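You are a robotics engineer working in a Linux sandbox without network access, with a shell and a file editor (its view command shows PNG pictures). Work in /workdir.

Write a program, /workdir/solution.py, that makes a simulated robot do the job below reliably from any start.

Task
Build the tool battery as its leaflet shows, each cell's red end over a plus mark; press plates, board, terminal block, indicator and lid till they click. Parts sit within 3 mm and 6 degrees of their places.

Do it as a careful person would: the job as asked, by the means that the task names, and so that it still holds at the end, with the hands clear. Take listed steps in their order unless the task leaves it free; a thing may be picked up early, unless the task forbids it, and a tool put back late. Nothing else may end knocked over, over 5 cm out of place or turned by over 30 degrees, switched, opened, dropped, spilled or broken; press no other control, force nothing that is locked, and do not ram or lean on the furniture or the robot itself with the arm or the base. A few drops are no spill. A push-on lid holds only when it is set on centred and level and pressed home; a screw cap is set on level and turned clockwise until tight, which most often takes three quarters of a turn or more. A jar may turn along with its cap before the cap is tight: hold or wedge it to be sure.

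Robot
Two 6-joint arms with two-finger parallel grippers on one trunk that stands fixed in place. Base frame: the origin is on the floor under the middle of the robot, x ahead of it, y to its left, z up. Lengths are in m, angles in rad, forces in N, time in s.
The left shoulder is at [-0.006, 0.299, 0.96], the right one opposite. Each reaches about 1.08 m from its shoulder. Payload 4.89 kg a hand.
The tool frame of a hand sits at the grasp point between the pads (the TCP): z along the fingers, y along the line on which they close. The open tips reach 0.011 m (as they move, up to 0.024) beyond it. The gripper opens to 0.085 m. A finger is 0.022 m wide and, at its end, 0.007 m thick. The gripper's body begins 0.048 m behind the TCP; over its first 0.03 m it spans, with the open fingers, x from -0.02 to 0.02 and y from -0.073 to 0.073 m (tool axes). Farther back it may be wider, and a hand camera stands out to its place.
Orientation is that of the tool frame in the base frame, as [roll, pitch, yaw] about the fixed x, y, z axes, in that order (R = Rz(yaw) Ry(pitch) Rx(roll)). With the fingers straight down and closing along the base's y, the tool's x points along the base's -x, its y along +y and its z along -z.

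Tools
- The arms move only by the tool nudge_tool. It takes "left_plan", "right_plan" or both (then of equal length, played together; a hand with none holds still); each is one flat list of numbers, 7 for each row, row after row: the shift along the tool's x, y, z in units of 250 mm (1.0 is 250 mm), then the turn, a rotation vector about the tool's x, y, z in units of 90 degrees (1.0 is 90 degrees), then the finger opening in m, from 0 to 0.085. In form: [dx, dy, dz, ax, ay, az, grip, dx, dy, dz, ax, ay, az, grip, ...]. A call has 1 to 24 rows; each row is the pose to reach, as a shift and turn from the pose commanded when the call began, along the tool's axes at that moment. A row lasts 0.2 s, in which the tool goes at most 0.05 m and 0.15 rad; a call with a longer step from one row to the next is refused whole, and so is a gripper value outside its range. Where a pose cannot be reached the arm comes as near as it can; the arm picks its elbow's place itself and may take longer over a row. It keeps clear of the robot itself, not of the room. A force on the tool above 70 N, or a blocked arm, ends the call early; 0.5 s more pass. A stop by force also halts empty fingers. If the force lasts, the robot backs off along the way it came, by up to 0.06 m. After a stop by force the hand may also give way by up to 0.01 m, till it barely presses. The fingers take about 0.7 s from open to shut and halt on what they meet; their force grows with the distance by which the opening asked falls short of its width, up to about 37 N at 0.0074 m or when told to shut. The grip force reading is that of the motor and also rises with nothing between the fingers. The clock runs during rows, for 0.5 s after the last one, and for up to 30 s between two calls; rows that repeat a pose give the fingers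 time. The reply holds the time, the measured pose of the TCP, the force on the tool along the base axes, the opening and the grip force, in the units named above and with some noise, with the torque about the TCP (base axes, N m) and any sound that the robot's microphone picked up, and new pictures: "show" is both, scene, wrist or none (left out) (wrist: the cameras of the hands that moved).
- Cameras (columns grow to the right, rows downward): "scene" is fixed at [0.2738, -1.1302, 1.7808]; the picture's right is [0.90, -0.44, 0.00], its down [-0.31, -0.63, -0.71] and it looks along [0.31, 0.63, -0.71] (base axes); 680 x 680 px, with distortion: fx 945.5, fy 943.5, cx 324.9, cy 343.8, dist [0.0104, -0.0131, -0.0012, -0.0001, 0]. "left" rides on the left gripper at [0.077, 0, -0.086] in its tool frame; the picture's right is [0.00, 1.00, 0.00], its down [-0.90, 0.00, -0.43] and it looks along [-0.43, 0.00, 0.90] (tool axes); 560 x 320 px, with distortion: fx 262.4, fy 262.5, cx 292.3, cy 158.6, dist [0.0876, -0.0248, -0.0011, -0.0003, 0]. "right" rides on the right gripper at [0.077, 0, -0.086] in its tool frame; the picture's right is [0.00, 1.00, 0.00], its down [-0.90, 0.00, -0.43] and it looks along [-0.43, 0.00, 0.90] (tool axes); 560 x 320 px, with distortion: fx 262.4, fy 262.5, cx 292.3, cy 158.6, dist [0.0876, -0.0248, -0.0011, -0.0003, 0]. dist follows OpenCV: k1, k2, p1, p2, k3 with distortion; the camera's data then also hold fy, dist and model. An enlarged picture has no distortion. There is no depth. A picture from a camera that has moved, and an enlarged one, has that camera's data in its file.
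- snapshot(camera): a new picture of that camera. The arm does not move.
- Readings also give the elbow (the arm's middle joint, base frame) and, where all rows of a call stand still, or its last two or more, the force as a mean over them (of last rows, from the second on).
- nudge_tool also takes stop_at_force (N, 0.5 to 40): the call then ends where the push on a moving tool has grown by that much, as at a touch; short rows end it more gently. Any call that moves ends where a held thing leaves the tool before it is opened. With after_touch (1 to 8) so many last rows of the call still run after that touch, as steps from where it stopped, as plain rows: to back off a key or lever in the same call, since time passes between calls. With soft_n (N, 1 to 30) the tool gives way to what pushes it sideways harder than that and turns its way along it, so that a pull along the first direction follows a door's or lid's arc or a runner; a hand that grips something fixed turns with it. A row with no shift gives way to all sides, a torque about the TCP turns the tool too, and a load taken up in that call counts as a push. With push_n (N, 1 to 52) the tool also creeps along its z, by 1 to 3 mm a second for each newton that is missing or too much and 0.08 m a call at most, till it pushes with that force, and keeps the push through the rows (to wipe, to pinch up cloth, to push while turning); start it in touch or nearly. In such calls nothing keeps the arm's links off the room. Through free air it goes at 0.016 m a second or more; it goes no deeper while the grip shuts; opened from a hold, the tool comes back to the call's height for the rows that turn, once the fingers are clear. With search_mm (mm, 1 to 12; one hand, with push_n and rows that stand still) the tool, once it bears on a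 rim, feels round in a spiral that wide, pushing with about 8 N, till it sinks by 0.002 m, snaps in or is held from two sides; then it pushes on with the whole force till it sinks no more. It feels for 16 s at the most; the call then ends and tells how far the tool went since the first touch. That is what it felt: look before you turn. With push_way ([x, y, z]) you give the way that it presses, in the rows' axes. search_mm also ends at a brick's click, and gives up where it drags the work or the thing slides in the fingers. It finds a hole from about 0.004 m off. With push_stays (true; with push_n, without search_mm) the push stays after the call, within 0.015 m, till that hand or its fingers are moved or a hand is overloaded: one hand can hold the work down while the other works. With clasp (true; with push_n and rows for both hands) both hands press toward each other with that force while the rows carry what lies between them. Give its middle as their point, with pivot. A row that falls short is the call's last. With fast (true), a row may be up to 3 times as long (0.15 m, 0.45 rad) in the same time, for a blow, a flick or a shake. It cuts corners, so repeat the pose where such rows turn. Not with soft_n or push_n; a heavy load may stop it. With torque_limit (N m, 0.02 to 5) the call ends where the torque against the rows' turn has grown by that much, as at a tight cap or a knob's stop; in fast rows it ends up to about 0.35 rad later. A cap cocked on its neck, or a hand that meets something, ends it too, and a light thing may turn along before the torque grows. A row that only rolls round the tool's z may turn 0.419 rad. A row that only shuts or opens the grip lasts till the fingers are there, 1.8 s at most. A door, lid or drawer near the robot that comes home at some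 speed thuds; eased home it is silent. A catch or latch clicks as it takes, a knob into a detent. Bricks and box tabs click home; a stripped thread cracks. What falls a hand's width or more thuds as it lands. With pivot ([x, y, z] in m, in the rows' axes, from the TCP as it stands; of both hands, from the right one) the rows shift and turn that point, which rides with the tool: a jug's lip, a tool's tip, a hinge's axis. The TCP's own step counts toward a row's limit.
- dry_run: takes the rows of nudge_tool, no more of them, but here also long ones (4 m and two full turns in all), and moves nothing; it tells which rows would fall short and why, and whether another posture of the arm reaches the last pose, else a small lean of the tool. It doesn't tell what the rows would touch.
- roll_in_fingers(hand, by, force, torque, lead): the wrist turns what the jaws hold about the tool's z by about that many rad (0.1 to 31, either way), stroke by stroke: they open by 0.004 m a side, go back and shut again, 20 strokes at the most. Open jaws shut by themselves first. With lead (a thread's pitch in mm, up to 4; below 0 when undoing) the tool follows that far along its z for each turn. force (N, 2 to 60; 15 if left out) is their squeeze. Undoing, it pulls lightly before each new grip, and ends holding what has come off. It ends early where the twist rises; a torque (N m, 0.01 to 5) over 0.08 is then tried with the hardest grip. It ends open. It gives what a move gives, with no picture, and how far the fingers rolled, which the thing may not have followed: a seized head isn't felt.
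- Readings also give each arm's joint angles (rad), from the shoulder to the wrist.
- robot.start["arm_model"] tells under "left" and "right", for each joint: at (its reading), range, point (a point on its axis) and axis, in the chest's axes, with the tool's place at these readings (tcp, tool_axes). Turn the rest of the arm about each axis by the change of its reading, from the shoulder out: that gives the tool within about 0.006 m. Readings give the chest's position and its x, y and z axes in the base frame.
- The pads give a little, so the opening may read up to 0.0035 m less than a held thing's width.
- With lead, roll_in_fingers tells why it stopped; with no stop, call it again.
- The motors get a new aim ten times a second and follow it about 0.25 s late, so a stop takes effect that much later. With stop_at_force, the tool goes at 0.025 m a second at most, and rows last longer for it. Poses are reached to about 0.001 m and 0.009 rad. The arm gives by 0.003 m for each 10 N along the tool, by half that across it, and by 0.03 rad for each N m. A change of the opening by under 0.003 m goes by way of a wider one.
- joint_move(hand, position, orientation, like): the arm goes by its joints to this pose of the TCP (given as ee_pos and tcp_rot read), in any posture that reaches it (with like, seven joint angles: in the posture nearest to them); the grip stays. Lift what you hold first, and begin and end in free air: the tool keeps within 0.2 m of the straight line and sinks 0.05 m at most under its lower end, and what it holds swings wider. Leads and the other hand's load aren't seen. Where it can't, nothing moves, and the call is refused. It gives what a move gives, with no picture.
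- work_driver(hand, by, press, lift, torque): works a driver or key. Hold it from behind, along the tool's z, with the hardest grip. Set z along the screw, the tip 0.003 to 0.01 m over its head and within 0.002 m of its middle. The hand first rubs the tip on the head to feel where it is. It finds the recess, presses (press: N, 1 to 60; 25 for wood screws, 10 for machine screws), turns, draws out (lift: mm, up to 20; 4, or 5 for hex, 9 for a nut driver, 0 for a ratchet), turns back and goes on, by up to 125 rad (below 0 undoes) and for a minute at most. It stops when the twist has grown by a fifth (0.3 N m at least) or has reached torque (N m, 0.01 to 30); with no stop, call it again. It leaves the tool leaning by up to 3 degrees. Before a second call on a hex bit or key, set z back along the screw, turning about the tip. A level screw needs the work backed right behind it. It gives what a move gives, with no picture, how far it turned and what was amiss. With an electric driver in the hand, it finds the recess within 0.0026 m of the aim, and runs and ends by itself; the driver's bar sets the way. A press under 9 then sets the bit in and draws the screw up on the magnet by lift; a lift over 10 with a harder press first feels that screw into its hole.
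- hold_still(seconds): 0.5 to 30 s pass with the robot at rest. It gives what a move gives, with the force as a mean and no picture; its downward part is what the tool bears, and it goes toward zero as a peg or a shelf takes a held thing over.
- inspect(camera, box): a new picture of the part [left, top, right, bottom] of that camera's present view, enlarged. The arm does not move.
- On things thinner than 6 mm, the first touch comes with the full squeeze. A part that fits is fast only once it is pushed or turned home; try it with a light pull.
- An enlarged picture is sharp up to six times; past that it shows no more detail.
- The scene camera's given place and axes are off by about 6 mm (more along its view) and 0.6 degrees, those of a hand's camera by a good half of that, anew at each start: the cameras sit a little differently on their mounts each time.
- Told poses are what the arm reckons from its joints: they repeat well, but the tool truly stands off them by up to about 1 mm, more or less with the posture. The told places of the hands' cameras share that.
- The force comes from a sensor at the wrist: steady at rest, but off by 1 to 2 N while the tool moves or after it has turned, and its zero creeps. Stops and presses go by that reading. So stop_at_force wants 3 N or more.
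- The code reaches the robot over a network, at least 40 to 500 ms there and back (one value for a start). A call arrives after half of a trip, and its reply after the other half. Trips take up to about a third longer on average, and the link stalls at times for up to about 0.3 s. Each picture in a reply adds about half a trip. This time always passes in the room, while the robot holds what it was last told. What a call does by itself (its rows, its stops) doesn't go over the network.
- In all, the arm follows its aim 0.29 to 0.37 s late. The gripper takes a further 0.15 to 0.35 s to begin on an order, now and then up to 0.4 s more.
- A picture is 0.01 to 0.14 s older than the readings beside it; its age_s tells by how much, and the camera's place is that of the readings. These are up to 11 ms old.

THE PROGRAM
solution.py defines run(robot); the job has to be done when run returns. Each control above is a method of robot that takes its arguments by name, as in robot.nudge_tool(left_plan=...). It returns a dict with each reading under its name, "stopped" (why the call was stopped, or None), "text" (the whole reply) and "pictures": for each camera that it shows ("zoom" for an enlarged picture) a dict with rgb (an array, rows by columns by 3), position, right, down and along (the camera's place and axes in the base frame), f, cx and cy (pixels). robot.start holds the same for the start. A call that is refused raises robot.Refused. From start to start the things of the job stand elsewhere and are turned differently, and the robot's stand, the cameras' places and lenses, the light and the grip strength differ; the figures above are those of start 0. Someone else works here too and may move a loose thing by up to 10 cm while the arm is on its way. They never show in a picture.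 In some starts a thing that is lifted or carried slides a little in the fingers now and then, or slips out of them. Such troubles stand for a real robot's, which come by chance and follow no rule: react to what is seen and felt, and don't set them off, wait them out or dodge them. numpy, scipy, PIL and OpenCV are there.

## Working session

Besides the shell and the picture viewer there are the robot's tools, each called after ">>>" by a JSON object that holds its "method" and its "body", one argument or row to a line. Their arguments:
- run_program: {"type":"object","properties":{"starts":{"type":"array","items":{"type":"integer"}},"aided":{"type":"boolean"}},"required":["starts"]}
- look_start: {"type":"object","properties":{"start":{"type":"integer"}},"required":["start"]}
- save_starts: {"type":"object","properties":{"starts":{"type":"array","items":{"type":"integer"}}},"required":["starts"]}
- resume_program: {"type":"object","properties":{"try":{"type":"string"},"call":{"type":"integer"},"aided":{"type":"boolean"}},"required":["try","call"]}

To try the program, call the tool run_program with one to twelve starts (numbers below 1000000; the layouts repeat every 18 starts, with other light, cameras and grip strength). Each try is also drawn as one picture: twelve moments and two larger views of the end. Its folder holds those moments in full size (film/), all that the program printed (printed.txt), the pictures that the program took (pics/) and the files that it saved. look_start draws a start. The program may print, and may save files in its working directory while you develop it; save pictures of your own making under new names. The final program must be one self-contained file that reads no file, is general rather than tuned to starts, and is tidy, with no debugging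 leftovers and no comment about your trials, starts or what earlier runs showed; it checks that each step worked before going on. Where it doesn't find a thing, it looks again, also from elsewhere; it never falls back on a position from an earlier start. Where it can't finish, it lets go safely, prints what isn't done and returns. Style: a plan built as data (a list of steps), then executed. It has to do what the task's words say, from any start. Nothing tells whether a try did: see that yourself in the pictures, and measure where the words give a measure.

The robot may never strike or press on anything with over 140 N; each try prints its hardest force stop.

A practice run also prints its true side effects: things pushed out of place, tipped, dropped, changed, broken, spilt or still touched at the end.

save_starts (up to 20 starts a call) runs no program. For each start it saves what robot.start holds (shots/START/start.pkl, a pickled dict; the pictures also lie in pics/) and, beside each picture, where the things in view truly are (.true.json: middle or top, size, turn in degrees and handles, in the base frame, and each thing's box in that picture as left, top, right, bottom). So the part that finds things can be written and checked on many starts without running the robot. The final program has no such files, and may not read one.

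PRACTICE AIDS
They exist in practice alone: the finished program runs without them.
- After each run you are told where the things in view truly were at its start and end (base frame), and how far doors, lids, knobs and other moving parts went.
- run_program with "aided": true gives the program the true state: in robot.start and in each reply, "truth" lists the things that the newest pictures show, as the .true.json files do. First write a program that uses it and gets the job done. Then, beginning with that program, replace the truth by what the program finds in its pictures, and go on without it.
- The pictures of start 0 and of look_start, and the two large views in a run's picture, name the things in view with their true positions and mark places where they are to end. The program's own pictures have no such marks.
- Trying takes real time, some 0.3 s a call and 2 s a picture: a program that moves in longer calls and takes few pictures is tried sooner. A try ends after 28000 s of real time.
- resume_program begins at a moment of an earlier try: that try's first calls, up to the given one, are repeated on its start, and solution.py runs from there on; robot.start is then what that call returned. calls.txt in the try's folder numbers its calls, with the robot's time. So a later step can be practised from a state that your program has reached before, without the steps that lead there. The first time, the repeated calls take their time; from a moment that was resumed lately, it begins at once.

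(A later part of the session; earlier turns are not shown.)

```bash
cd /workdir; cat src/p5_plan.py src/p6_bench.py
```

```text
# ---------------------------------------------------------------- the plan

@dataclass(frozen=True, eq=False)
class Step:
    """One part to set in. Heights are measured up from its seat."""
    name: str
    shape: Shape
    base: Shape           # the part that it is lined up with
    seat: np.ndarray      # its pose on that part
    entry: float          # where it first meets what guides it
    press: tuple          # the point of it that a finger tip may press, in millimetres
    clicks: bool = False


def cell_steps(layer, height, entry):
    """Five cells; the plus marks lie at the red plate in the first, third and fifth trough."""
    return [Step(f'{layer} cell {slot + 3}', CELL, SHELL, at(22 * slot, 0, height, 90 if slot % 2 else -90), entry, (0, 0, 9))
            for slot in range(-2, 3)]


PLAN = [
    Step('red plate', RED_PLATE, SHELL, at(0, -35.3, 3.8), 19 * MM, (0, 0, 39), clicks=True),
    Step('blue plate', BLUE_PLATE, SHELL, at(0, 35.3, 3.8, 180), 19 * MM, (0, 0, 39), clicks=True),
    *cell_steps('lower', 12.8, 39 * MM),
    Step('spacer', SPACER, SHELL, at(0, 0, 17), 26 * MM, (0, 0, 7)),
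    *cell_steps('upper', 33.4, 18.5 * MM),
    Step('cover', COVER, SHELL, at(0, 0, 38.2), 6 * MM, (-7, 0, 8)),
    Step('board', BOARD, COVER, at(-7, 0, 8), 9.5 * MM, (-2, 0, 15), clicks=True),
    Step('catch', CATCH, COVER, at(45, 0, 8), 9.5 * MM, (0, 0, 25)),
    Step('indicator', INDICATOR, BOARD, at(-26, 0, 2), 5 * MM, (0, 0, 19), clicks=True),
    Step('terminal block', TERMINAL, BOARD, at(22, 0, 2), 5 * MM, (0, 0, 26), clicks=True),
    Step('lid', LID, SHELL, at(0, 0, 22.5), 24 * MM, (-9, 0, 43), clicks=True),
]


def pad_dip(lean):
    """How far the rounded corner of a leaning pad dips below the middle of its tip."""
    return (6.5 * abs(np.sin(lean)) + 4.5 * (1 - abs(np.cos(lean)))) * MM


@dataclass(frozen=True, eq=False)
class Grip:
    """A way to hold a part: the point between the finger tips, and the axis and width that they span."""
    tips: np.ndarray
    across: np.ndarray
    width: float
    cost: float

    @property
    def flat(self):
        return self.across is Z

    def pointing(self, side, lean):
        return turn(side * self.across * lean) @ (Y if self.flat else -Z)

    def tool(self, side, lean):
        """The tool's pose on the part, leaning about the line on which the fingers close."""
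        y, z = side * self.across, self.pointing(side, lean)
        tips = self.tips if self.flat else self.tips + Z * pad_dip(lean)
        return pose(tips - z * tip_reach(self.width), np.column_stack([np.cross(y, z), y, z]))


def grip(x, y, z, across, width, cost=0):
    return Grip(np.array([x, y, z]) * MM, across, width * MM, cost)


def block_grips(shape, *heights):
    return [grip(0, 0, z, axis, shape.size @ axis / MM, cost + abs(z - heights[0]) / 4)
            for axis, cost in ((X, 0), (Y, 0.6)) for z in heights]


PLATE_GRIPS = [grip(x, 0, 24, Y, 4, abs(x) / 10) for x in (0, -12, 12, -24, 24, -36, 36)]
FLAT_GRIPS = [grip(x, 0, 19.5, Z, 39, abs(x) / 5) for x in (0, -20, 20, -42, 42)] + [grip(0, 0, 9, Y, 4, 4)]
GRIPS = {
    RED_PLATE: PLATE_GRIPS,
    BLUE_PLATE: PLATE_GRIPS,
    CELL: [grip(x, 0, z, Y, 18, abs(x) / 4 + 6.5 + z) for x in (0, -12, 12) for z in (-6.5, -3)],
    SPACER: [grip(0, 0, 8.8, X, 25)],
    COVER: [grip(x, 0, 9.6, Y, 52, abs(x) / 8) for x in (0, -18, 15)],
    BOARD: [grip(-2, 0, 5, Y, 22)],
    CATCH: block_grips(CATCH, 11, 14),
    INDICATOR: block_grips(INDICATOR, 7, 10),
    TERMINAL: block_grips(TERMINAL, 12, 15),
    LID: [grip(1, 0, 44.6, Y, 50)],
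}
# Further grips, good enough to bring a part nearer or to stand it up.
ROUGH_GRIPS = {
    RED_PLATE: FLAT_GRIPS,
    BLUE_PLATE: FLAT_GRIPS,
    CELL: [grip(x, 0, -3, Y, 18, 5) for x in (-26, 26)] + [grip(0, y, -3, X, 65, 4 + abs(y)) for y in (0, -5, 5)]
    + [grip(0, 0, 1.5, Y, 18, 30), grip(0, 0, 4.5, Y, 16, 60)],
    SPACER: [grip(x, 0, 2, Y, 65, abs(x) / 15) for x in (0, -22, 22, -33, 33, -42, 42)]
    + [grip(0, y, 8.8, X, 25, 1 + abs(y) / 10) for y in (-16, 16)],
    COVER: [grip(-28, 0, 9.6, Y, 52, 4)] + [grip(-43.7, 0, 9.6, X, 2.6, 6)],
    BOARD: [grip(-2, 0, 7.5, X, 21.4, 3)],
    CATCH: block_grips(CATCH, 2.5),
    INDICATOR: block_grips(INDICATOR, 2.5),
    TERMINAL: block_grips(TERMINAL, 2.5),
    LID: [grip(x, 0, 44.6, Y, 50, 1) for x in (-9, 19)] + [grip(5, y, 44.2, X, 59, 5) for y in (-15, 15)],
}


# ---------------------------------------------------------------- what lies where

@dataclass(eq=False)
class Part:
    shape: Shape
    pose: np.ndarray
    sure: bool = True      # whether it has been seen well enough to be gripped
    built: bool = False

    @property
    def middle(self):
        return apply(self.pose, self.shape.middle)

    @property
    def corners(self):
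        return apply(self.pose, self.shape.corners)

    @property
    def top(self):
        return self.corners[:, 2].max()

    @property
    def bottom(self):
        return self.corners[:, 2].min()


STOCK = {LEAFLET: 1, SHELL: 1, LID: 1, COVER: 1, RED_PLATE: 1, BLUE_PLATE: 1, SPACER: 1, BOARD: 1,
         CELL: 10, CATCH: 1, TERMINAL: 1, INDICATOR: 1}
PLATES, BLOCKS = (RED_PLATE, BLUE_PLATE), (CATCH, INDICATOR, TERMINAL)
STAND_SEATS = [at(0, y, 5, yaw) @ way for way in (np.eye(4), *(pose([-19.5 * MM * k, 0, 56 * MM], turn(Y * k * 90 * DEG)) for k in (1, -1)))
               for y in (-20, 20) for yaw in (0, 180)]


def laid_out(shape):
    """How a part lies before anyone has touched it."""
    height = {RED_PLATE: STAND_HEIGHT, BLUE_PLATE: STAND_HEIGHT, CELL: RACK_HEIGHT}.get(shape, 0)
    return LEAFLET_REST if shape is LEAFLET else pose(Z * height)


def rests_of(shape, height=0):
    """The ways in which a part may lie on something level."""
    spins = (X, Y, -X, -Y, 2 * X) if shape in BLOCKS else (X, -X) if shape in PLATES else ()
    poses = [pose(axes=turn(spin * 90 * DEG)) for spin in (0 * X, *spins)]
    return [moved(T, Z * (height - Part(shape, T).bottom)) for T in poses]


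def quarter_turns(shape, T):
    """How often a part has to be tipped before it is upright; a flat plate is first stood on its end."""
    return 2 if shape in PLATES and abs(T[2, 1]) > 0.7 else int(T[2, 2] < 0.7) + int(T[2, 2] < -0.7)


def top_edge_up(shape, T, views, screens):
    """A plate's pose or the same turned end for end, whichever has the copper bridges where they are seen."""
    gaps = np.array(list(product((-34, -32, 10, 12), [2], (8, 10, 29, 31)))) * MM
    gaps, bridges, evidence = apply(T, gaps), apply(T, gaps * [-1, 1, 1]), 0
    for view in views:
        if unit(view.eye - T[:3, 3]) @ T[:3, 1] > 0.15:
            tints = sample(view.colours(), view.project(np.stack([gaps, bridges])))[..., 1:] @ PAINT[shape.key][1:]
            evidence += (tints[0] - tints[1]) @ (view.shows(gaps, screens) & view.shows(bridges, screens))
    note('evidence', evidence)
    return T if evidence > -0.3 * T[2, 2] else T @ pose(2 * shape.middle * Z, turn(Y * np.pi))


class Bench:
    def __init__(self):
        self.parts, self.phantoms, self.height, self.extent = [], [], BENCH, None

    def part(self, shape):
        for part in self.parts:
            if part.shape is shape:
                return part
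        raise Trouble(f'no {shape.name} is in sight')

    @property
    def pack(self):
        return [part for part in self.parts if part.built]

    @property
    def skyline(self):
        return max([self.height + 0.065] + [part.top for part in self.parts if part.shape is not LEAFLET])

    def whole_pack(self):
        shell = self.part(SHELL).pose
        return Part(Pack([(part.shape, inv(shell) @ part.pose) for part in self.pack]), shell)

    def shift(self, part, T):
        for member in self.pack if isinstance(part.shape, Pack) else ():
            member.pose = T @ inv(part.pose) @ member.pose
        part.pose = T

    def screens(self, but=None):
        own = self.pack if but and isinstance(but.shape, Pack) else [but]
        return [(part.pose, part.shape.bulk) for part in self.parts
                if part.sure and part not in own and (but is None or norm(part.middle - but.middle) < 0.2)]

    def room(self, points, but=None):
        """How far some points stay from the parts, up to 3 cm."""
        low, high = points.min(0) - 0.03, points.max(0) + 0.03
        return min([0.03] + [box_distance(apply(inv(part.pose), points), part.shape.bulk) for part in self.parts if part is not but
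                             and (part.shape is LEAFLET or np.maximum(low - part.middle, part.middle - high).max() < part.shape.radius)])

    def clearance(self, T, points, but=None):
        """How far some points that ride with T stay from the parts and the bench, which they may come nearer to."""
        points = apply(T, points)
        return min(points[:, 2].min() - self.height + 1.5 * MM, self.room(points, but))

    def missing(self, shape):
        return STOCK[shape] - sum(part.shape is shape for part in self.parts)

    def believable(self, shape, fits, but=None):
        """The fits in which a part rests on something and goes through nothing; the plainer ways to lie count more."""
        def doubt(T):
            return 0.02 * (1 - T[2, 2]) + 0.03 * (abs(T[2, :3]).max() < 1 - 1e-7)

        fits = [fit for fit in fits if -2.5 * MM < self.clearance(fit[1], shape.skin, but) < 6 * MM]
        return sorted(fits, key=lambda fit: doubt(fit[1]) - fit[0])

    def raised(self, point, reach, height):
        """Whether anything near a point is tall enough to bear a part at a height."""
        return height < self.height + 3 * MM or any(
            part.top > height - 6 * MM and norm((part.middle - point)[:2]) < part.shape.radius + reach
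            for part in self.parts if part.shape is not LEAFLET)

    def find(self, shape, views, rests=None):
        """Adds the missing parts of a shape that the pictures show, as laid out or lying about as in one of the rests."""
        wanted, screens, found = self.missing(shape), self.screens(), []
        size = min(np.sort(shape.size)[1] / 2.2, shape.radius / 3)

        def unknown(T):
            known = [part for part in self.parts + self.phantoms if part.shape is shape or part in self.parts and part.shape in BLOCKS]
            return all(norm(apply(T, shape.middle) - part.middle) > 0.012 for part in known)

        for rest in rests or [moved(laid_out(shape), Z * self.height)] if wanted else ():
            model = Part(shape, rest)
            spots = [spot for spot in likely_spots(shape.key, size, model.middle[2], views, screens)
                     if not rests or self.raised(spot, shape.radius / 2, model.bottom)]
            for spot in spots[:wanted + (8 if model.bottom < self.height + 3 * MM or not rests else 2)]:
                score, T = find_at(shape, rest, spot, views, screens)
                found += [(score, T)] * unknown(T)
                if wanted == 1 and score > 0.64 and unknown(T):
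                    break
        found.sort(key=lambda fit: -fit[0])
        if rests:
            found = self.believable(shape, found + [track_freely(shape, T, views, screens) for _, T in found[:wanted + 3]])
            if found: note('find', shape.name, *[v for f in found[:2] for v in f])
        for score, T in found:
            if self.missing(shape) and score > 0.43 and unknown(T):
                self.parts.append(Part(shape, T, sure=score > 0.56 and not rests and shape not in PLATES))

    def revise(self, views):
        """Finds anew whatever has left its place."""
        for part in [self.whole_pack()] + [part for part in self.parts if not part.built and part.shape is not LEAFLET]:
            screens = self.screens(part)
            showing = [view for view in views if view.shows(part.corners).all()]
            if showing:
                score, T = track(part.shape, part.pose, showing, screens=screens)
                lasting = part.shape not in STOCK
                if lasting and score < 0.45:
                    score, T = track_far(part.shape, T, views)
                    note('far', part.shape.name, score, inv(part.pose) @ T)
                if score > (0.45 if lasting else 0.38):
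                    self.shift(part, T)
                    part.sure &= lasting or score > 0.5
                elif not lasting:
                    note('gone', part.shape.name, score)
                    self.parts.remove(part)
        for shape in GRIPS:
            heights = (0, 6, 14, 24, 34, 44) if shape is CELL else (0, 10, 22, 36, 48, 60)
            self.find(shape, views, [rest for z in heights for rest in rests_of(shape, self.height + z * MM)[:3]])

    def settle(self, part, views):
        """Finds out from close views just how a part lies; one that they don't bear out is forgotten."""
        shape, screens = part.shape, self.screens(part)
        floors = [self.height] + [part.bottom] * int(part.bottom > self.height + 3 * MM)
        fits = [find_at(shape, rest, part.middle, views, screens)
                for floor in floors for rest in rests_of(shape, floor)]
        starts = [part.pose] + [T for _, T in sorted(fits, key=lambda fit: -fit[0])[:2]]
        starts += [T @ at(0, 0, 0, 180) for T in starts if shape in PLATES]
        fits = self.believable(shape, fits + [track_freely(shape, T, views, screens) for T in starts], part)
        note('settle', shape.name, *[v for f in fits[:3] for v in f])
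        if not fits or fits[0][0] < 0.48:
            self.parts.remove(part)
            self.phantoms.append(part)
            raise Trouble(f'what looked like the {shape.name} is something else')
        part.pose, part.sure = top_edge_up(shape, fits[0][1], views, screens) if shape in PLATES else fits[0][1], True

    def take_stock(self):
        """Notes the racks under the cells, the stand under the plates, and the stretch of bench that all this spans."""
        plates, cells = ([part for part in self.parts if part.shape in shapes] for shapes in (PLATES, [CELL]))
        if plates:
            middle = np.mean([apply(plate.pose, Y * 0.02 * (len(plates) < 2) - Z * STAND_HEIGHT) for plate in plates], 0)
            self.parts.append(Part(STAND, pose(middle, plates[0].pose[:3, :3])))
        while len(cells) > 2:
            inner = min(cells, key=lambda cell: sum(min(norm(cell.middle - other.middle), 0.1) for other in cells))
            self.parts.append(Part(RACK, moved(inner.pose, -Z * RACK_HEIGHT)))
            cells = [cell for cell in cells if norm(cell.middle - inner.middle) > 0.12]
        corners = np.vstack([part.corners for part in self.parts if part.sure and part.shape is not LEAFLET])
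        self.extent = np.stack([corners.min(0), corners.max(0)])

    def within(self, points):
        """Which points lie over the stretch of bench that the parts spanned at first."""
        return ((points > self.extent[0] - 0.012) & (points < self.extent[1] + 0.012))[..., :2].all(-1)

    def free_places(self, part, turns):
        """Poses on bare bench or in the plates' stand from which so many quarter turns are left, the best first."""
        shape = part.shape
        if shape in PLATES and turns < 2:
            seats = [self.part(STAND).pose @ seat for seat in STAND_SEATS if quarter_turns(shape, seat) == turns]
            return [T for T in seats if self.room(apply(moved(T, Z * 0.018), shape.skin), part) > 4 * MM]
        step = 3 * MM
        grid = bench_grid(step, self.height)
        bare = self.within(grid).astype(np.uint8)
        for other in self.parts:
            if other is not part:
                cells = (apply(other.pose, box_points(other.shape.bulk, 1)) - grid[0, 0]) / step
                cv2.fillConvexPoly(bare, cv2.convexHull(np.round(cells[:, 1::-1]).astype(np.int32)), 0)
        room = cv2.distanceTransform(bare, cv2.DIST_L2, 5) * step
        every = 3 if shape.radius > 0.06 else 7
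        spots, places = grid[::every, ::every][room[::every, ::every] > 0.025], []
        for rest, yaw in product([T for T in rests_of(shape) if quarter_turns(shape, T) == turns], np.arange(0, 360, 15) * DEG):
            middle = apply(rest, shape.middle)
            T = moved(rest, -middle * [1, 1, 0], Z * yaw, middle)
            cells = (spots[:, None] + apply(T, box_points(shape.bounds, 0.016)) - grid[0, 0]) / step
            margin = sample(room, cells[..., 1::-1]).min(1)
            cost = 0.03 * norm(spots - (part.middle + self.part(SHELL).middle) / 2, axis=1) - np.minimum(margin, 0.025)
            places += [(cost[k], moved(T, spots[k])) for k in np.flatnonzero(margin > 7 * MM)]
        return [T for _, T in sorted(places, key=lambda item: item[0])]


# ---------------------------------------------------------------- choosing a hold

PLAY = 3.5 * MM    # by how much the fingers open to let go inside the pack
MOST_FALL = {CELL: 19 * MM}
MOST_LEAN = {CELL: 8, RED_PLATE: 48, BLUE_PLATE: 48}


@dataclass(eq=False)
class Hold:
    """The tool's pose on a part, the width held, how wide the fingers come in, and the part's goal."""
    tool: np.ndarray
    width: float
    opening: float
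    goal: np.ndarray
    looks: np.ndarray = None    # how the part looked in the fingers, as a pose in the tool frame

    def matches(self, gap):
        return gap > 1.2 * MM and -3.6 * MM < gap - self.width < 1.8 * MM


def workable(arm, T, lift):
    return T[2, 2] < -0.6 and arm.reaches(T) and arm.reaches(moved(T, Z * lift))


def holds(arm, bench, part, where, grips, leans):
    """The ways in which the arm can take a part that lies in a pose, the best first."""
    options, up = [], where[2, :3]
    floor = (part.shape.corners @ up).min() + (0.6 if part.shape in PLATES else 2.5) * MM
    for g, side, lean in product(grips, (1, -1), leans):
        if up @ g.pointing(side, lean) > -0.6:
            continue
        tool = g.tool(side, lean)
        if up[2] < 0.7:
            lowest = (tool[:3, 3] + tool[:3, 2] * tip_reach(g.width)) @ up - pad_dip(angle(tool[:3, 2], -up))
            tool = moved(tool, up * (floor - lowest if g.flat else max(0, floor - lowest)))
        T = where @ tool
        if workable(arm, T, 12 * MM) and box_distance(apply(tool, HAND_POINTS), part.shape.solids) > 5 * MM:
            options.append((g.cost + angle(T[:3, 2], -Z) / (3 * DEG) + 0.1 * abs(arm.roll(T)), tool, g.width))
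    options.sort(key=lambda item: item[0])
    for play, margin in ((10 * MM, 1.8 * MM), (5 * MM, 0.3 * MM), (3 * MM, -1.2 * MM)):
        for _, tool, width in options:
            if bench.clearance(where @ tool, hand_points(width + play), part) > margin:
                yield tool, width, width + play


def release_height(bench, part, T, width):
    """How far above T the fingers have to open, for want of room."""
    points = hand_points(width + PLAY)
    return next((z for z in np.arange(0, 0.025, 1.5 * MM) if bench.clearance(moved(T, Z * z), points, part) > 0.8 * MM), 1)


def hold_for_seat(arm, bench, part, where, step, upright=False):
    """A hold by which a part that lies in a pose can go straight to its seat, or None."""
    seat = bench.part(step.base).pose @ step.seat
    seats = [seat, seat @ at(0, 0, 0, 180)][:1 + part.shape.two_way]
    leans = span(0 if upright else MOST_LEAN.get(part.shape, 28), 4) * DEG
    for tool, width, opening in holds(arm, bench, part, where, GRIPS[part.shape], leans):
        for goal in sorted(seats, key=lambda goal: abs(arm.roll(goal @ tool))):
            T = goal @ tool
            if workable(arm, T, step.entry + 4 * MM) and release_height(bench, part, T, width) <= MOST_FALL.get(part.shape, 0):
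                return Hold(tool, width, opening, goal)
    return None


def holds_for_places(arm, bench, part, where, places):
    """For each of the places to which a part can go from a pose, the hold that takes it there."""
    leans = span(48 if where[2, 2] > 0.7 else 180, 4) * DEG
    options = list(islice(holds(arm, bench, part, where, GRIPS[part.shape] + ROUGH_GRIPS[part.shape], leans), 300))
    pointings = np.array([tool[:3, 2] for tool, _, _ in options]).reshape(-1, 3)
    for goal in places:
        leans = np.maximum(pointings @ goal[2, :3], pointings @ where[2, :3])
        tipped = angle(goal[2, :3], where[2, :3]) > 45 * DEG
        for k in np.argsort(leans, kind='stable')[:(leans < -0.6).sum()] if tipped else np.flatnonzero(leans < -0.6)[:120]:
            tool, width, opening = options[k]
            T = goal @ tool
            if workable(arm, T, 0.03) and bench.clearance(T, hand_points(opening), part) > 1.8 * MM:
                yield Hold(tool, width, opening, goal)
                break


def hold_for_detour(arm, builder, bench, part, step):
    """A hold that takes a part to a free place, from where the builder gets on with it better, or None."""
    turns = quarter_turns(part.shape, part.pose)
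    better = bench.free_places(part, max(turns - 1, 0))[:1500]

    def onward(by, where):
        for upright in (True, False):
            near = [T for T in better if not upright or builder.spare(builder.with_roll(T[:3, 3] + Z * 0.08, -Z, 0)) > 0.01]
            for hold in holds_for_places(by, bench, part, where, near):
                if turns > 1 and not upright or hold_for_seat(builder, bench, part, hold.goal, step, upright and turns < 2):
                    return hold
        return None

    hold = onward(arm, part.pose) if arm is builder or part.shape not in PLATES else None
    if hold or not turns:
        return hold
    alike = [T for T in bench.free_places(part, turns) if T[2, :3] @ part.pose[2, :3] > 0.7]
    tried = islice(holds_for_places(arm, bench, part, part.pose, alike[::1 + 4 * (len(alike) > 50)]), 40)
    return next((hold for hold in tried if onward(builder, hold.goal) or hold_for_seat(builder, bench, part, hold.goal, step)), None)
```

```bash
cd /workdir; cat src/p7_job.py; cat dev/debug.py; cat mk.sh
```

```text
# ---------------------------------------------------------------- the job

SURVEY = [(0.68, -0.58), (0.68, -0.28), (0.68, 0.02), (0.93, 0.02), (0.93, -0.28), (0.93, -0.58)]
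# For calibration: the wrist's roll, and where the shell lies in the tool frame.
CALIBRATION = [(-135, 0, 0.075), (-135, 0, 0.2), (-45, 0.07, 0.12), (-45, -0.07, 0.12),
               (45, 0, 0.075), (45, 0, 0.2), (135, 0.06, 0.12), (135, 0, 0.075)]
NUDGES = 1.2 * np.array([(0, 0), (1, 0), (-1, 0), (0, 1), (0, -1), (1, 1), (-1, -1), (1, -1), (-1, 1), (2.2, 0), (-2.2, 0)])
SLOT_NUDGES = 0.55 * np.array([(0, y) for y in (0, 1, -1, 2, -2, 3, -3, 4, -4, 5, -5)])
MOST_TRIES = 14


class Job:
    def __init__(self, robot):
        self.arm, self.helper, self.bench = Arm(robot, 'right'), Arm(robot, 'left'), Bench()
        self.troubles = Trouble, robot.Refused
        self.sought = self.in_hand = self.pressed = None
        self.sweeps = 0

    # ------------------------------------------------------------ getting about

    def route(self, arm, T, height, points):
        """Poses that lead to above T, at a height or more, and keep some points of the tool off the leaflet."""
        def pulled(pull):
            ends = [arm.drawn_in(moved(P, Z * max(0, height - P[2, 3]))) for P in (arm.aim, T)]
            return [ends[0], *(moved(P, pull * arm.inward(P[:3, 3])) for P in ends if pull), ends[1]]

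        def room(pull):
            poses = [P for A, B in zip(pulled(pull), pulled(pull)[1:]) for P in arm.between(A, B, 0.03)]
            return min(0.01, *(self.bench.clearance(P, points, self.sought) for P in poses))

        return pulled(0 if room(0) == 0.01 else max((0, 0.04, 0.08, 0.12), key=room))

    def travel(self, arm, T, opening=None):
        arm.move(*self.route(arm, T, self.bench.skyline + 0.06, hand_points(0.085)[::3]), T, opening=opening)

    def park(self, arm):
        T = arm.with_roll(arm.base + [0.39, 0, 0.14], -Z, 0)
        if norm(T[:3, 3] - arm.aim[:3, 3]) > 0.01:
            self.travel(arm, T)

    # ------------------------------------------------------------ looking

    def face(self, point, distance, yaw=0, slope=86):
        """Turns the camera on a point, from farther off where there is no room."""
        for more in np.arange(0, 0.2, 0.03):
            T = self.arm.viewpoint(point, distance + more, yaw * DEG, slope * DEG)
            if self.bench.clearance(T, hand_points(0.085)) > 0.02:
                break
        self.travel(self.arm, T, 0.085)

    def wide_view(self, x, y, distance, yaw, slope):
        self.face(np.array([x, y, self.bench.height]), distance, yaw, slope)
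        return self.arm.look(apply(self.arm.pose @ Camera.MOUNT, np.array([[-0.64, -0.54, 1], [0.64, 0.17, 1]])))

    def sweep(self):
        """Pictures of the whole bench, each time from another side."""
        yaw, slope = ((0, 86), (50, 70), (-50, 70), (0, 62))[self.sweeps % 4]
        self.sweeps += 1
        return [self.wide_view(x, y, 0.42, yaw, slope) for x, y in SURVEY]

    def survey(self):
        """Finds the shell, calibrates the camera on it, and then finds the other parts."""
        arm = self.arm
        bench = self.bench = Bench()
        self.park(self.helper)
        views = self.sweep()
        arm.camera.balance(views)
        bench.find(LEAFLET, views)
        bench.find(SHELL, views)
        shell, close = bench.part(SHELL), []
        for roll, aside, below in CALIBRATION:
            axes = arm.with_roll(shell.middle, -Z, roll * DEG)[:3, :3]
            self.travel(arm, arm.drawn_in(pose(shell.middle - axes @ [0, aside, below], axes), 8 * MM))
            close.append(arm.look(shell.corners))
        shell.pose = calibrate(arm.camera, close, shell.pose)
        merits = [agreement(SHELL, shell.pose, [view])[0][0] for view in close]
        note('calib', np.array(merits), arm.camera.error, shell.pose)
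        if min(merits) < 0.45:
            arm.camera.error = np.eye(4)
            raise Trouble('the pictures of the shell do not agree')
        shell.sure, shell.built, bench.height = True, True, shell.pose[2, 3]
        for shape in STOCK:
            bench.find(shape, views)
        bench.take_stock()
        note('found', len(bench.parts), 'unsure', *[p.shape.name for p in bench.parts if not p.sure], 'missing', *[s.name for s in STOCK if bench.missing(s)])
        for view in views: note('survey', view=view, items=[(p.shape, p.pose) for p in bench.parts])

    def hunt(self, point):
        """Looks round a point from three sides for whatever has left its place."""
        views = [self.wide_view(*point[:2], 0.36, yaw, slope) for yaw, slope in ((-80, 68), (0, 75), (80, 68))]
        self.bench.revise(views)
        for view in views: note('hunt', view=view, items=[(p.shape, p.pose) for p in self.bench.parts])

    def examine(self, part):
        views = []
        for yaw in (-125, 0, 125):
            self.face(part.middle, 0.17 + part.shape.radius, yaw, 60)
            views.append(self.arm.look(part.middle + (part.shape.radius + 0.01) * np.vstack([np.eye(3), -np.eye(3)])))
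        try: self.bench.settle(part, views)
        finally:
            for view in views: note('exam', view=view, items=[(part.shape, part.pose)])

    def overlook(self, part, axes, opening):
        arm = self.arm
        self.travel(arm, arm.drawn_in(pose(part.middle - axes @ [0.012, 0, 0.115], axes), 8 * MM), opening)
        return arm.look(part.corners)

    def measure(self, part, view, reach=3 * MM, twist=2 * DEG):
        """Updates a part's pose from a picture."""
        score, T = track(part.shape, part.pose, [view], reach, twist, screens=self.bench.screens(part))
        note(' see', part.shape.name, score, inv(part.pose) @ T, view=view, items=[(part.shape, T)])
        if score < 0.42:
            raise Trouble(f'the {part.shape.name} is not where it was')
        self.bench.shift(part, T)

    # ------------------------------------------------------------ handling

    def seat(self, step):
        return self.bench.part(step.base).pose @ step.seat

    def off_seat(self, step, part):
        """How far a part lies from a step's seat: sideways, upward, and turned."""
        D = inv(self.seat(step)) @ part.pose
        shift = apply(D, part.shape.middle) - part.shape.middle
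        turns = [norm(turn_of(D[:3, :3] @ turn(Z * np.pi * k))) for k in range(1 + part.shape.two_way)]
        return norm(shift[:2]), shift[2], min(turns)

    def in_seat(self, step, part):
        """The cover has less leeway than the rest, since the lid has to go over it."""
        aside, up, turned = self.off_seat(step, part)
        most_aside, most_turned = (1.4, 1.5) if part.shape is COVER else (2.5, 5)
        return aside < most_aside * MM and abs(up) < 2.5 * MM and turned < most_turned * DEG

    def choose(self, step):
        """The loose part for a step: one that lies on the pack, else one that the wrist can turn only this way round."""
        arm, bench = self.arm, self.bench
        others = [other for other in PLAN if other.shape is step.shape and other is not step]
        loose = [part for part in bench.parts if part.shape is step.shape and not part.built
                 and not (part.sure and any(self.in_seat(other, part) for other in others))]
        if not loose:
            raise Trouble(f'no {step.shape.name} is in sight')
        flipped = replace(step, seat=step.seat @ at(0, 0, 0, 180))

        def rank(part):
            distance = norm((part.middle - bench.part(SHELL).middle)[:2])
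            return (distance > 0.07, part.sure, not hold_for_seat(arm, bench, part, part.pose, step),
                    bool(hold_for_seat(arm, bench, part, part.pose, flipped)), distance)

        return min(loose, key=rank) if loose[1:] else loose[0]

    def take(self, arm, part, hold):
        """Looks at a part once more, grips it and checks the width between the fingers."""
        axes = (part.pose @ hold.tool)[:3, :3]
        overhead = arm is self.arm and axes[2, 2] < -0.93
        if not overhead:
            self.face(part.middle, 0.17 + part.shape.radius)
        self.measure(part, self.overlook(part, axes, hold.opening) if overhead else self.arm.look(part.corners), 6 * MM, 6 * DEG)
        tool = part.pose @ hold.tool
        above = arm.drawn_in(moved(tool, Z * (part.top + 4 * MM - apply(tool, hand_points(hold.opening))[:, 2].min())), 2 * MM)
        if arm is not self.arm:
            self.park(self.arm)
        if not overhead:
            self.travel(arm, arm.drawn_in(moved(above, Z * 0.02)), hold.opening)
        arm.arrive(above)
        arm.feel(tool, 5, 4 * MM)
        if norm(arm.pose[:3, 3] - tool[:3, 3]) > 3 * MM:
            raise Trouble(f'something is in the way at the {part.shape.name}')
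        arm.set_fingers(0)
        note(' gap', arm.gap * 1e3, arm.force, inv(tool) @ arm.pose)
        if not hold.matches(arm.gap):
            arm.set_fingers(hold.opening)
            raise Trouble(f'the fingers did not get the {part.shape.name}')
        missed = (inv(part.pose) @ arm.pose - hold.tool)[:3, 3]
        hold.tool = moved(hold.tool, missed * (1 - abs(hold.tool[:3, 1])))
        self.in_hand = arm, hold, part.pose
        part.pose = arm.pose @ inv(hold.tool)

    def size_up(self, part, hold):
        """Measures a freshly gripped part in the fingers."""
        view = self.arm.look(part.corners)
        score, T = track(part.shape, part.pose, [view], 3 * MM, DEG, screens=self.bench.screens(part))
        score, T = track_held(part.shape, T, view, slid=False)
        looks = track_held(part.shape, T, view, slid=True)[1]
        note(' got', score, inv(part.pose) @ T, inv(T) @ looks, view=view, items=[(part.shape, T), (part.shape, looks)])
        if score < 0.36:
            raise Trouble(f'the {part.shape.name} sits wrongly in the fingers')
        part.pose, hold.tool, hold.looks = T, inv(T) @ view.tool, inv(view.tool) @ looks

    def mind_slide(self, part, hold):
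        """Looks whether the held part has slid since the last look, and allows for it."""
        view = self.arm.look(apply(self.arm.pose @ inv(hold.tool), part.shape.corners))
        before = view.tool @ hold.looks
        score, now = track_held(part.shape, before, view, slid=True)
        gain = (agreement(part.shape, now, [view])[0] - agreement(part.shape, before, [view])[0])[0]
        note(' hand' if gain < 0.12 else ' slid', score, 'gain', gain, inv(before) @ now, view=view, items=[(part.shape, before), (part.shape, now)])
        if score < 0.36:
            raise Trouble(f'the {part.shape.name} has slid too far in the fingers')
        slid = gain > 0.12
        if slid:
            hold.tool, hold.looks = hold.tool @ hold.looks @ inv(now) @ view.tool, inv(view.tool) @ now
        part.pose = view.tool @ inv(hold.tool)
        return slid

    def carry(self, arm, part, hold, T):
        """Lifts the held part just clear of what lies on its way, and brings the tool to T from above."""
        points = np.vstack([hand_points(hold.opening)[::3], apply(inv(hold.tool), part.shape.corners)])
        poses = [arm.aim, *arm.between(arm.aim, T, 0.02)]
        hang = max(-(points @ P[2, :3]).min() for P in poses)
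        tops = [other.top for other in self.bench.parts if other is not part and other.shape is not LEAFLET
                and min(norm(P[:2, 3] - other.middle[:2]) for P in poses) < other.shape.radius + part.shape.radius + 0.03]
        height = max(T[2, 3], max([self.bench.height + 0.02, part.bottom, *tops]) + 0.012 + hang)
        arm.move(arm.drawn_in(moved(arm.aim, Z * 12 * MM), MM), step=6 * MM, rest=0)
        arm.move(*self.route(arm, T, height, points), arm.drawn_in(T, 2 * MM), step=0.025)
        part.pose = arm.pose @ inv(hold.tool)

    def let_go(self, arm, part, hold, play):
        part.pose, self.in_hand = hold.goal, None
        arm.set_fingers(hold.width + play)
        arm.rise(0.03, 0.015)

    def set_down(self, arm, part, hold):
        tool = hold.goal @ hold.tool
        self.carry(arm, part, hold, moved(tool, Z * 0.028))
        arm.feel(moved(tool, -Z * 3 * MM), 3, 3 * MM)
        note(' down', inv(tool) @ arm.pose, arm.force)
        self.let_go(arm, part, hold, hold.opening - hold.width)

    def line_up(self, step, part, hold):
        """Hovers over the seat, or beside it with a part that would hide it, and measures the seat anew."""
        arm, bench = self.arm, self.bench
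        base = bench.part(step.base)
        whole = bench.whole_pack() if base.built else base
        seat = inv(base.pose) @ hold.goal
        clear = whole.top + 0.012 - Part(part.shape, hold.goal).bottom
        hover = moved(hold.goal @ hold.tool, Z * clear)
        if part.shape in (SPACER, COVER, LID):
            hover = moved(hover, hover[:3, 1] * 0.1 * np.sign(hover[:3, 1] @ arm.inward(hover[:3, 3])))
        self.carry(arm, part, hold, hover)
        self.mind_slide(part, hold)
        self.measure(whole, arm.look(whole.corners))
        hold.goal = base.pose @ seat
        arm.move(arm.drawn_in(moved(hold.goal @ hold.tool, Z * clear)), step=0.025, rest=0)

    def set_in(self, step, part, hold):
        """Lowers the part into its seat; where it meets a rim, it tries again a little to one side."""
        self.line_up(step, part, hold)
        arm, height = self.arm, step.entry
        for nudge in SLOT_NUDGES if step.base is STAND else NUDGES:
            goal = moved(hold.goal, self.bench.part(step.base).pose[:3, :2] @ nudge * MM)
            for _ in range(3):
                release = min(release_height(self.bench, part, hold.goal @ hold.tool, hold.width), MOST_FALL.get(part.shape, 0))
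                arm.arrive(moved(goal @ hold.tool, Z * (max(height, release) + 4 * MM)), step=0.015)
                if not self.mind_slide(part, hold):
                    break
            tool = goal @ hold.tool
            touched = arm.feel(moved(tool, Z * (release or -4 * MM)))
            height = arm.pose[2, 3] - tool[2, 3]
            note(' in', touched, release * 1e3, inv(hold.goal) @ arm.pose @ inv(hold.tool), arm.force, arm.clicks)
            if arm.clicks or height < release + 3 * MM:
                break
            arm.rise(4 * MM)
        else:
            raise Trouble(f'the {step.name} does not go in')
        if step.clicks:
            self.push_home(tool)
        self.ease()
        self.let_go(arm, part, hold, PLAY)

    def put_aside(self, arm, part, hold):
        """Sets the held part down at its hold's goal: on the bench, or a plate in its stand."""
        if part.shape in PLATES and abs(Part(part.shape, hold.goal).bottom - self.bench.height - STAND_HEIGHT) < 2 * MM \
                and quarter_turns(part.shape, hold.goal) < 2 and hold.looks is not None:
            self.set_in(Step(part.shape.name, part.shape, STAND, None, 11 * MM, None), part, hold)
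        else:
            self.set_down(arm, part, hold)

    def detour(self, step, part):
        """Moves a part that can't be set in as it lies to a better place, with whichever arm can."""
        for arm in (self.arm, self.helper):
            hold = hold_for_detour(arm, self.arm, self.bench, part, step)
            if hold:
                note(' bring', arm.side, part.pose, hold.tool, hold.goal)
                tipped = part.pose[2, 2] < 0.99
                self.take(arm, part, hold)
                if part.shape in PLATES and arm is self.arm:
                    self.size_up(part, hold)
                self.put_aside(arm, part, hold)
                part.sure = not tipped
                return self.park(self.helper)
        self.drag(part)

    def finger_tips(self, point, yaw):
        """The tool pose that puts the shut finger tips on a point, turned to a yaw or its opposite."""
        tools = [pose(point + Z * tip_reach(0), turn(Z * a) * [1, -1, -1]) for a in (yaw, yaw + np.pi)]
        return min(tools, key=lambda T: abs(self.arm.roll(T)))

    def drag(self, part):
        """Draws a part that leaves the fingers no room into the open, with their tips pressed on it."""
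        arm, bench = self.arm, self.bench
        skin = apply(part.pose, part.shape.skin)

        def freedom(shift):
            rooms = [bench.room(skin + k * shift + Z * 2 * MM, part) for k in (0.2, 0.5, 1)]
            return bench.within(skin + shift).all(), sum(rooms) + 0.1 * shift @ arm.inward(part.middle)

        shift = max((turn(Z * a * DEG) @ X * 0.03 for a in range(0, 360, 20)), key=freedom)
        tops = [point for point in skin if not hidden(apply(inv(part.pose), point[None] + Z * MM), Z @ part.pose[:3, :3], part.shape.solids)[0]]
        tools = (self.finger_tips(point, yaw * DEG) for point in sorted(tops, key=lambda point: norm((point - part.middle)[:2]))
                 for yaw in range(0, 180, 30))
        tool = next((T for T in tools if workable(arm, T, 0.02) and bench.clearance(T, hand_points(0), part) > 1.5 * MM), None)
        if tool is None:
            raise Trouble(f'neither hand can get at the {part.shape.name}')
        note(' drag', part.pose, tool, shift * 1e3)
        self.travel(arm, moved(tool, Z * 0.02), 0)
        arm.feel(moved(tool, -Z * 0.012), 4)
        arm.move(moved(arm.aim, -Z * 2.5 * MM), rest=1)
        arm.feel(moved(arm.aim, shift), 15)
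        arm.rise(0.02)
        part.pose, part.sure = moved(part.pose, shift * 0.6), False

    def push_home(self, tool):
        arm = self.arm
        for force in (12, 22, 34):
            if not arm.clicks:
                touched = arm.feel(moved(tool, -Z * (2 * MM + GIVE * force)), force)
                note(' push', force, touched, inv(tool) @ arm.pose, arm.force, arm.clicks)

    def ease(self):
        """Takes back a push that is still on."""
        arm = self.arm
        if arm.force[2] > 3:
            arm.rise(max(MM, arm.pose[2, 3] - arm.aim[2, 3] - MM))

    def press(self, step, part):
        """Presses a part that lies in its seat with the shut finger tips."""
        arm, seat = self.arm, self.seat(step)
        tool = self.finger_tips(apply(seat, np.array(step.press) * MM), np.arctan2(seat[1, 1], seat[0, 1]))
        self.travel(arm, moved(tool, Z * (part.top - tool[2, 3] + 0.032)), 0)
        arm.feel(moved(tool, -Z * 5 * MM), 6)
        note(' press', inv(tool) @ arm.pose, arm.force, arm.clicks)
        if step.clicks and arm.pose[2, 3] - tool[2, 3] < 5 * MM:
            self.push_home(tool)
        self.ease()
        arm.rise(0.02)
        part.pose = seat

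    def check(self, step, part):
        """Looks whether the part lies in its seat."""
        arm, pack = self.arm, self.bench.whole_pack()
        crown = Part(SHELL, moved(pack.pose, Z * (part.top - self.bench.part(SHELL).top)))
        view = self.overlook(crown, arm.with_roll(pack.middle, -Z, arm.roll(arm.aim))[:3, :3], 0.085)
        if part.shape not in (COVER, LID):
            self.measure(pack, view)
        self.measure(part, view)
        note(' off', *np.array(self.off_seat(step, part)) / [MM, MM, DEG])
        if not self.in_seat(step, part):
            raise Trouble(f'the {step.name} is not in its seat')
        if step.clicks and not arm.clicks:
            raise Trouble(f'the {step.name} has not clicked')

    # ------------------------------------------------------------ carrying out the plan

    def attempt(self, step):
        """Takes a step's part one stage on; tells whether the step is then done."""
        arm = self.arm
        part = self.sought = self.choose(step)
        if not part.sure:
            self.examine(part)
            part = self.sought = self.choose(step)
        aside, up, turned = self.off_seat(step, part)
        if self.in_seat(step, part) and (arm.clicks or not step.clicks):
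            part.pose = self.seat(step)
        elif aside < 3 * MM and turned < 15 * DEG and not self.pressed:
            self.pressed = True
            self.press(step, part)
        else:
            self.pressed = False
            hold = hold_for_seat(arm, self.bench, part, part.pose, step)
            if not hold:
                self.detour(step, part)
                return False
            note(' hold', hold.tool)
            self.take(arm, part, hold)
            self.size_up(part, hold)
            self.set_in(step, part, hold)
            if step.clicks and not arm.clicks:
                self.press(step, part)
        self.check(step, part)
        part.built = True
        return True

    def empty_hands(self):
        """Puts back what a hand holds; failing that, sets it down where it is."""
        in_hand, self.in_hand = self.in_hand, None
        if in_hand:
            arm, hold, hold.goal = in_hand
            note(' recover', arm.pose, arm.gap * 1e3, extra(arm))
            if hold.matches(arm.gap):
                with suppress(*self.troubles):
                    self.put_aside(arm, self.sought, hold)
        for arm in (self.helper, self.arm):
            if arm.opening == 0 and arm.gap > 1.5 * MM:
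                with suppress(*self.troubles):
                    arm.feel(moved(arm.aim, Z * (self.bench.height + 0.03 - arm.aim[2, 3])), 4, 5 * MM)
                arm.set_fingers(arm.gap + 6 * MM)

    def recover(self, step):
        """Empties the hands, and finds out where things now lie."""
        bench, part = self.bench, self.sought
        if self.in_hand and not self.in_hand[1].matches(self.in_hand[0].gap):
            part.pose, bench.phantoms = self.in_hand[0].pose @ inv(self.in_hand[1].tool), []
        self.empty_hands()
        self.park(self.helper)
        with suppress(Trouble):
            self.arm.rise(0.03)
        if part in bench.parts:
            bench.parts.remove(part)
        if part:
            self.hunt(part.middle)
        if not any(other.shape is step.shape and not other.built for other in bench.parts) or bench.missing(step.shape):
            bench.revise(self.sweep())

    def do(self, step):
        self.arm.clicks, self.pressed, troubled = 0, False, False
        for _ in range(MOST_TRIES):
            try:
                if troubled:
                    self.recover(step)
                self.sought, troubled = None, False
                if self.attempt(step):
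                    return True
            except self.troubles as trouble:
                print(f'{step.name}: {trouble}')
                note('TROUBLE', step.name, trouble, f'call{_calls[0]}')
                troubled = True
        return False

    def prepare(self):
        for _ in range(4):
            try:
                self.survey()
                return True
            except self.troubles as trouble:
                print(f'survey: {trouble}')
        return False

    def finish(self):
        with suppress(*self.troubles):
            self.empty_hands()
        for arm in (self.helper, self.arm):
            with suppress(*self.troubles):
                self.park(arm)


def run(robot):
    job, steps = Job(robot), list(PLAN)
    if job.prepare():
        while steps and (note('==', steps[0].name, job.arm.reply['time']) or job.do(steps[0])):
            steps.pop(0)
    job.finish()
    print('Not done: ' + ', '.join(step.name for step in steps) if steps else 'The battery is built.')


import pickle as _pk, time as _time, re as _re
_n = [0]
_log = open('log.txt', 'w')
_calls = [0]
def _fmt(v):
    if isinstance(v, np.ndarray) and v.shape == (4, 4):
        return '<%.1f %.1f %.1f|%.1f %.1f %.1f>' % (*(v[:3, 3] * 1e3), *(turn_of(v[:3, :3]) / DEG))
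    if isinstance(v, np.ndarray): return '[' + ' '.join('%.2g' % x if abs(x) < 10 else '%.0f' % x for x in v.ravel().round(2)) + ']'
    if isinstance(v, (float, np.floating)): return '%.2f' % v
    return str(v)
def note(*a, view=None, items=()):
    tag = ''
    if view is not None:
        _n[0] += 1; tag = f' v{_n[0]}'
        d = {k: v for k, v in view.__dict__.items() if k not in ('maps', 'soft', 'camera', 'rgb')}
        _pk.dump((d, cv2.imencode('.png', view.rgb)[1], view.camera.error, view.camera.bench_colour, [(s.name if s.name != 'pack' else [(m.name, P) for m, P in s.members], T) for s, T in items]), open(f'v{_n[0]}.pkl', 'wb'))
    if a[0] == '==': tag += f' call{_calls[0]}'
    print(_re.sub(r'(?<![\d])0\.(\d)', r'.\1', _re.sub(r'-?(?<![\d])0\.0(?!\d)', '0', ' '.join(map(_fmt, a)))) + tag, file=_log, flush=True)
def extra(arm):
    return ' / '.join(l for l in arm.reply['text'].split('\n') if not l.startswith(('left_', 'right_', 'time', 'chest', 'right joints', 'left joints')))
class _Counted:
    def __init__(s, r): s._r = r; s.start = r.start; s.Refused = r.Refused
    def __getattr__(s, k):
        def f(**kw):
            r = getattr(s._r, k)(**kw); _calls[0] += 1
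            return r
        return f
_run = run
def run(robot):
    t = _time.time()
    _run(_Counted(robot))
    print('real', round(_time.time() - t), 'cpu', round(_time.process_time()))
cd /workdir; cat src/p*.py dev/debug.py > solution.py; python3 -m py_compile solution.py
```

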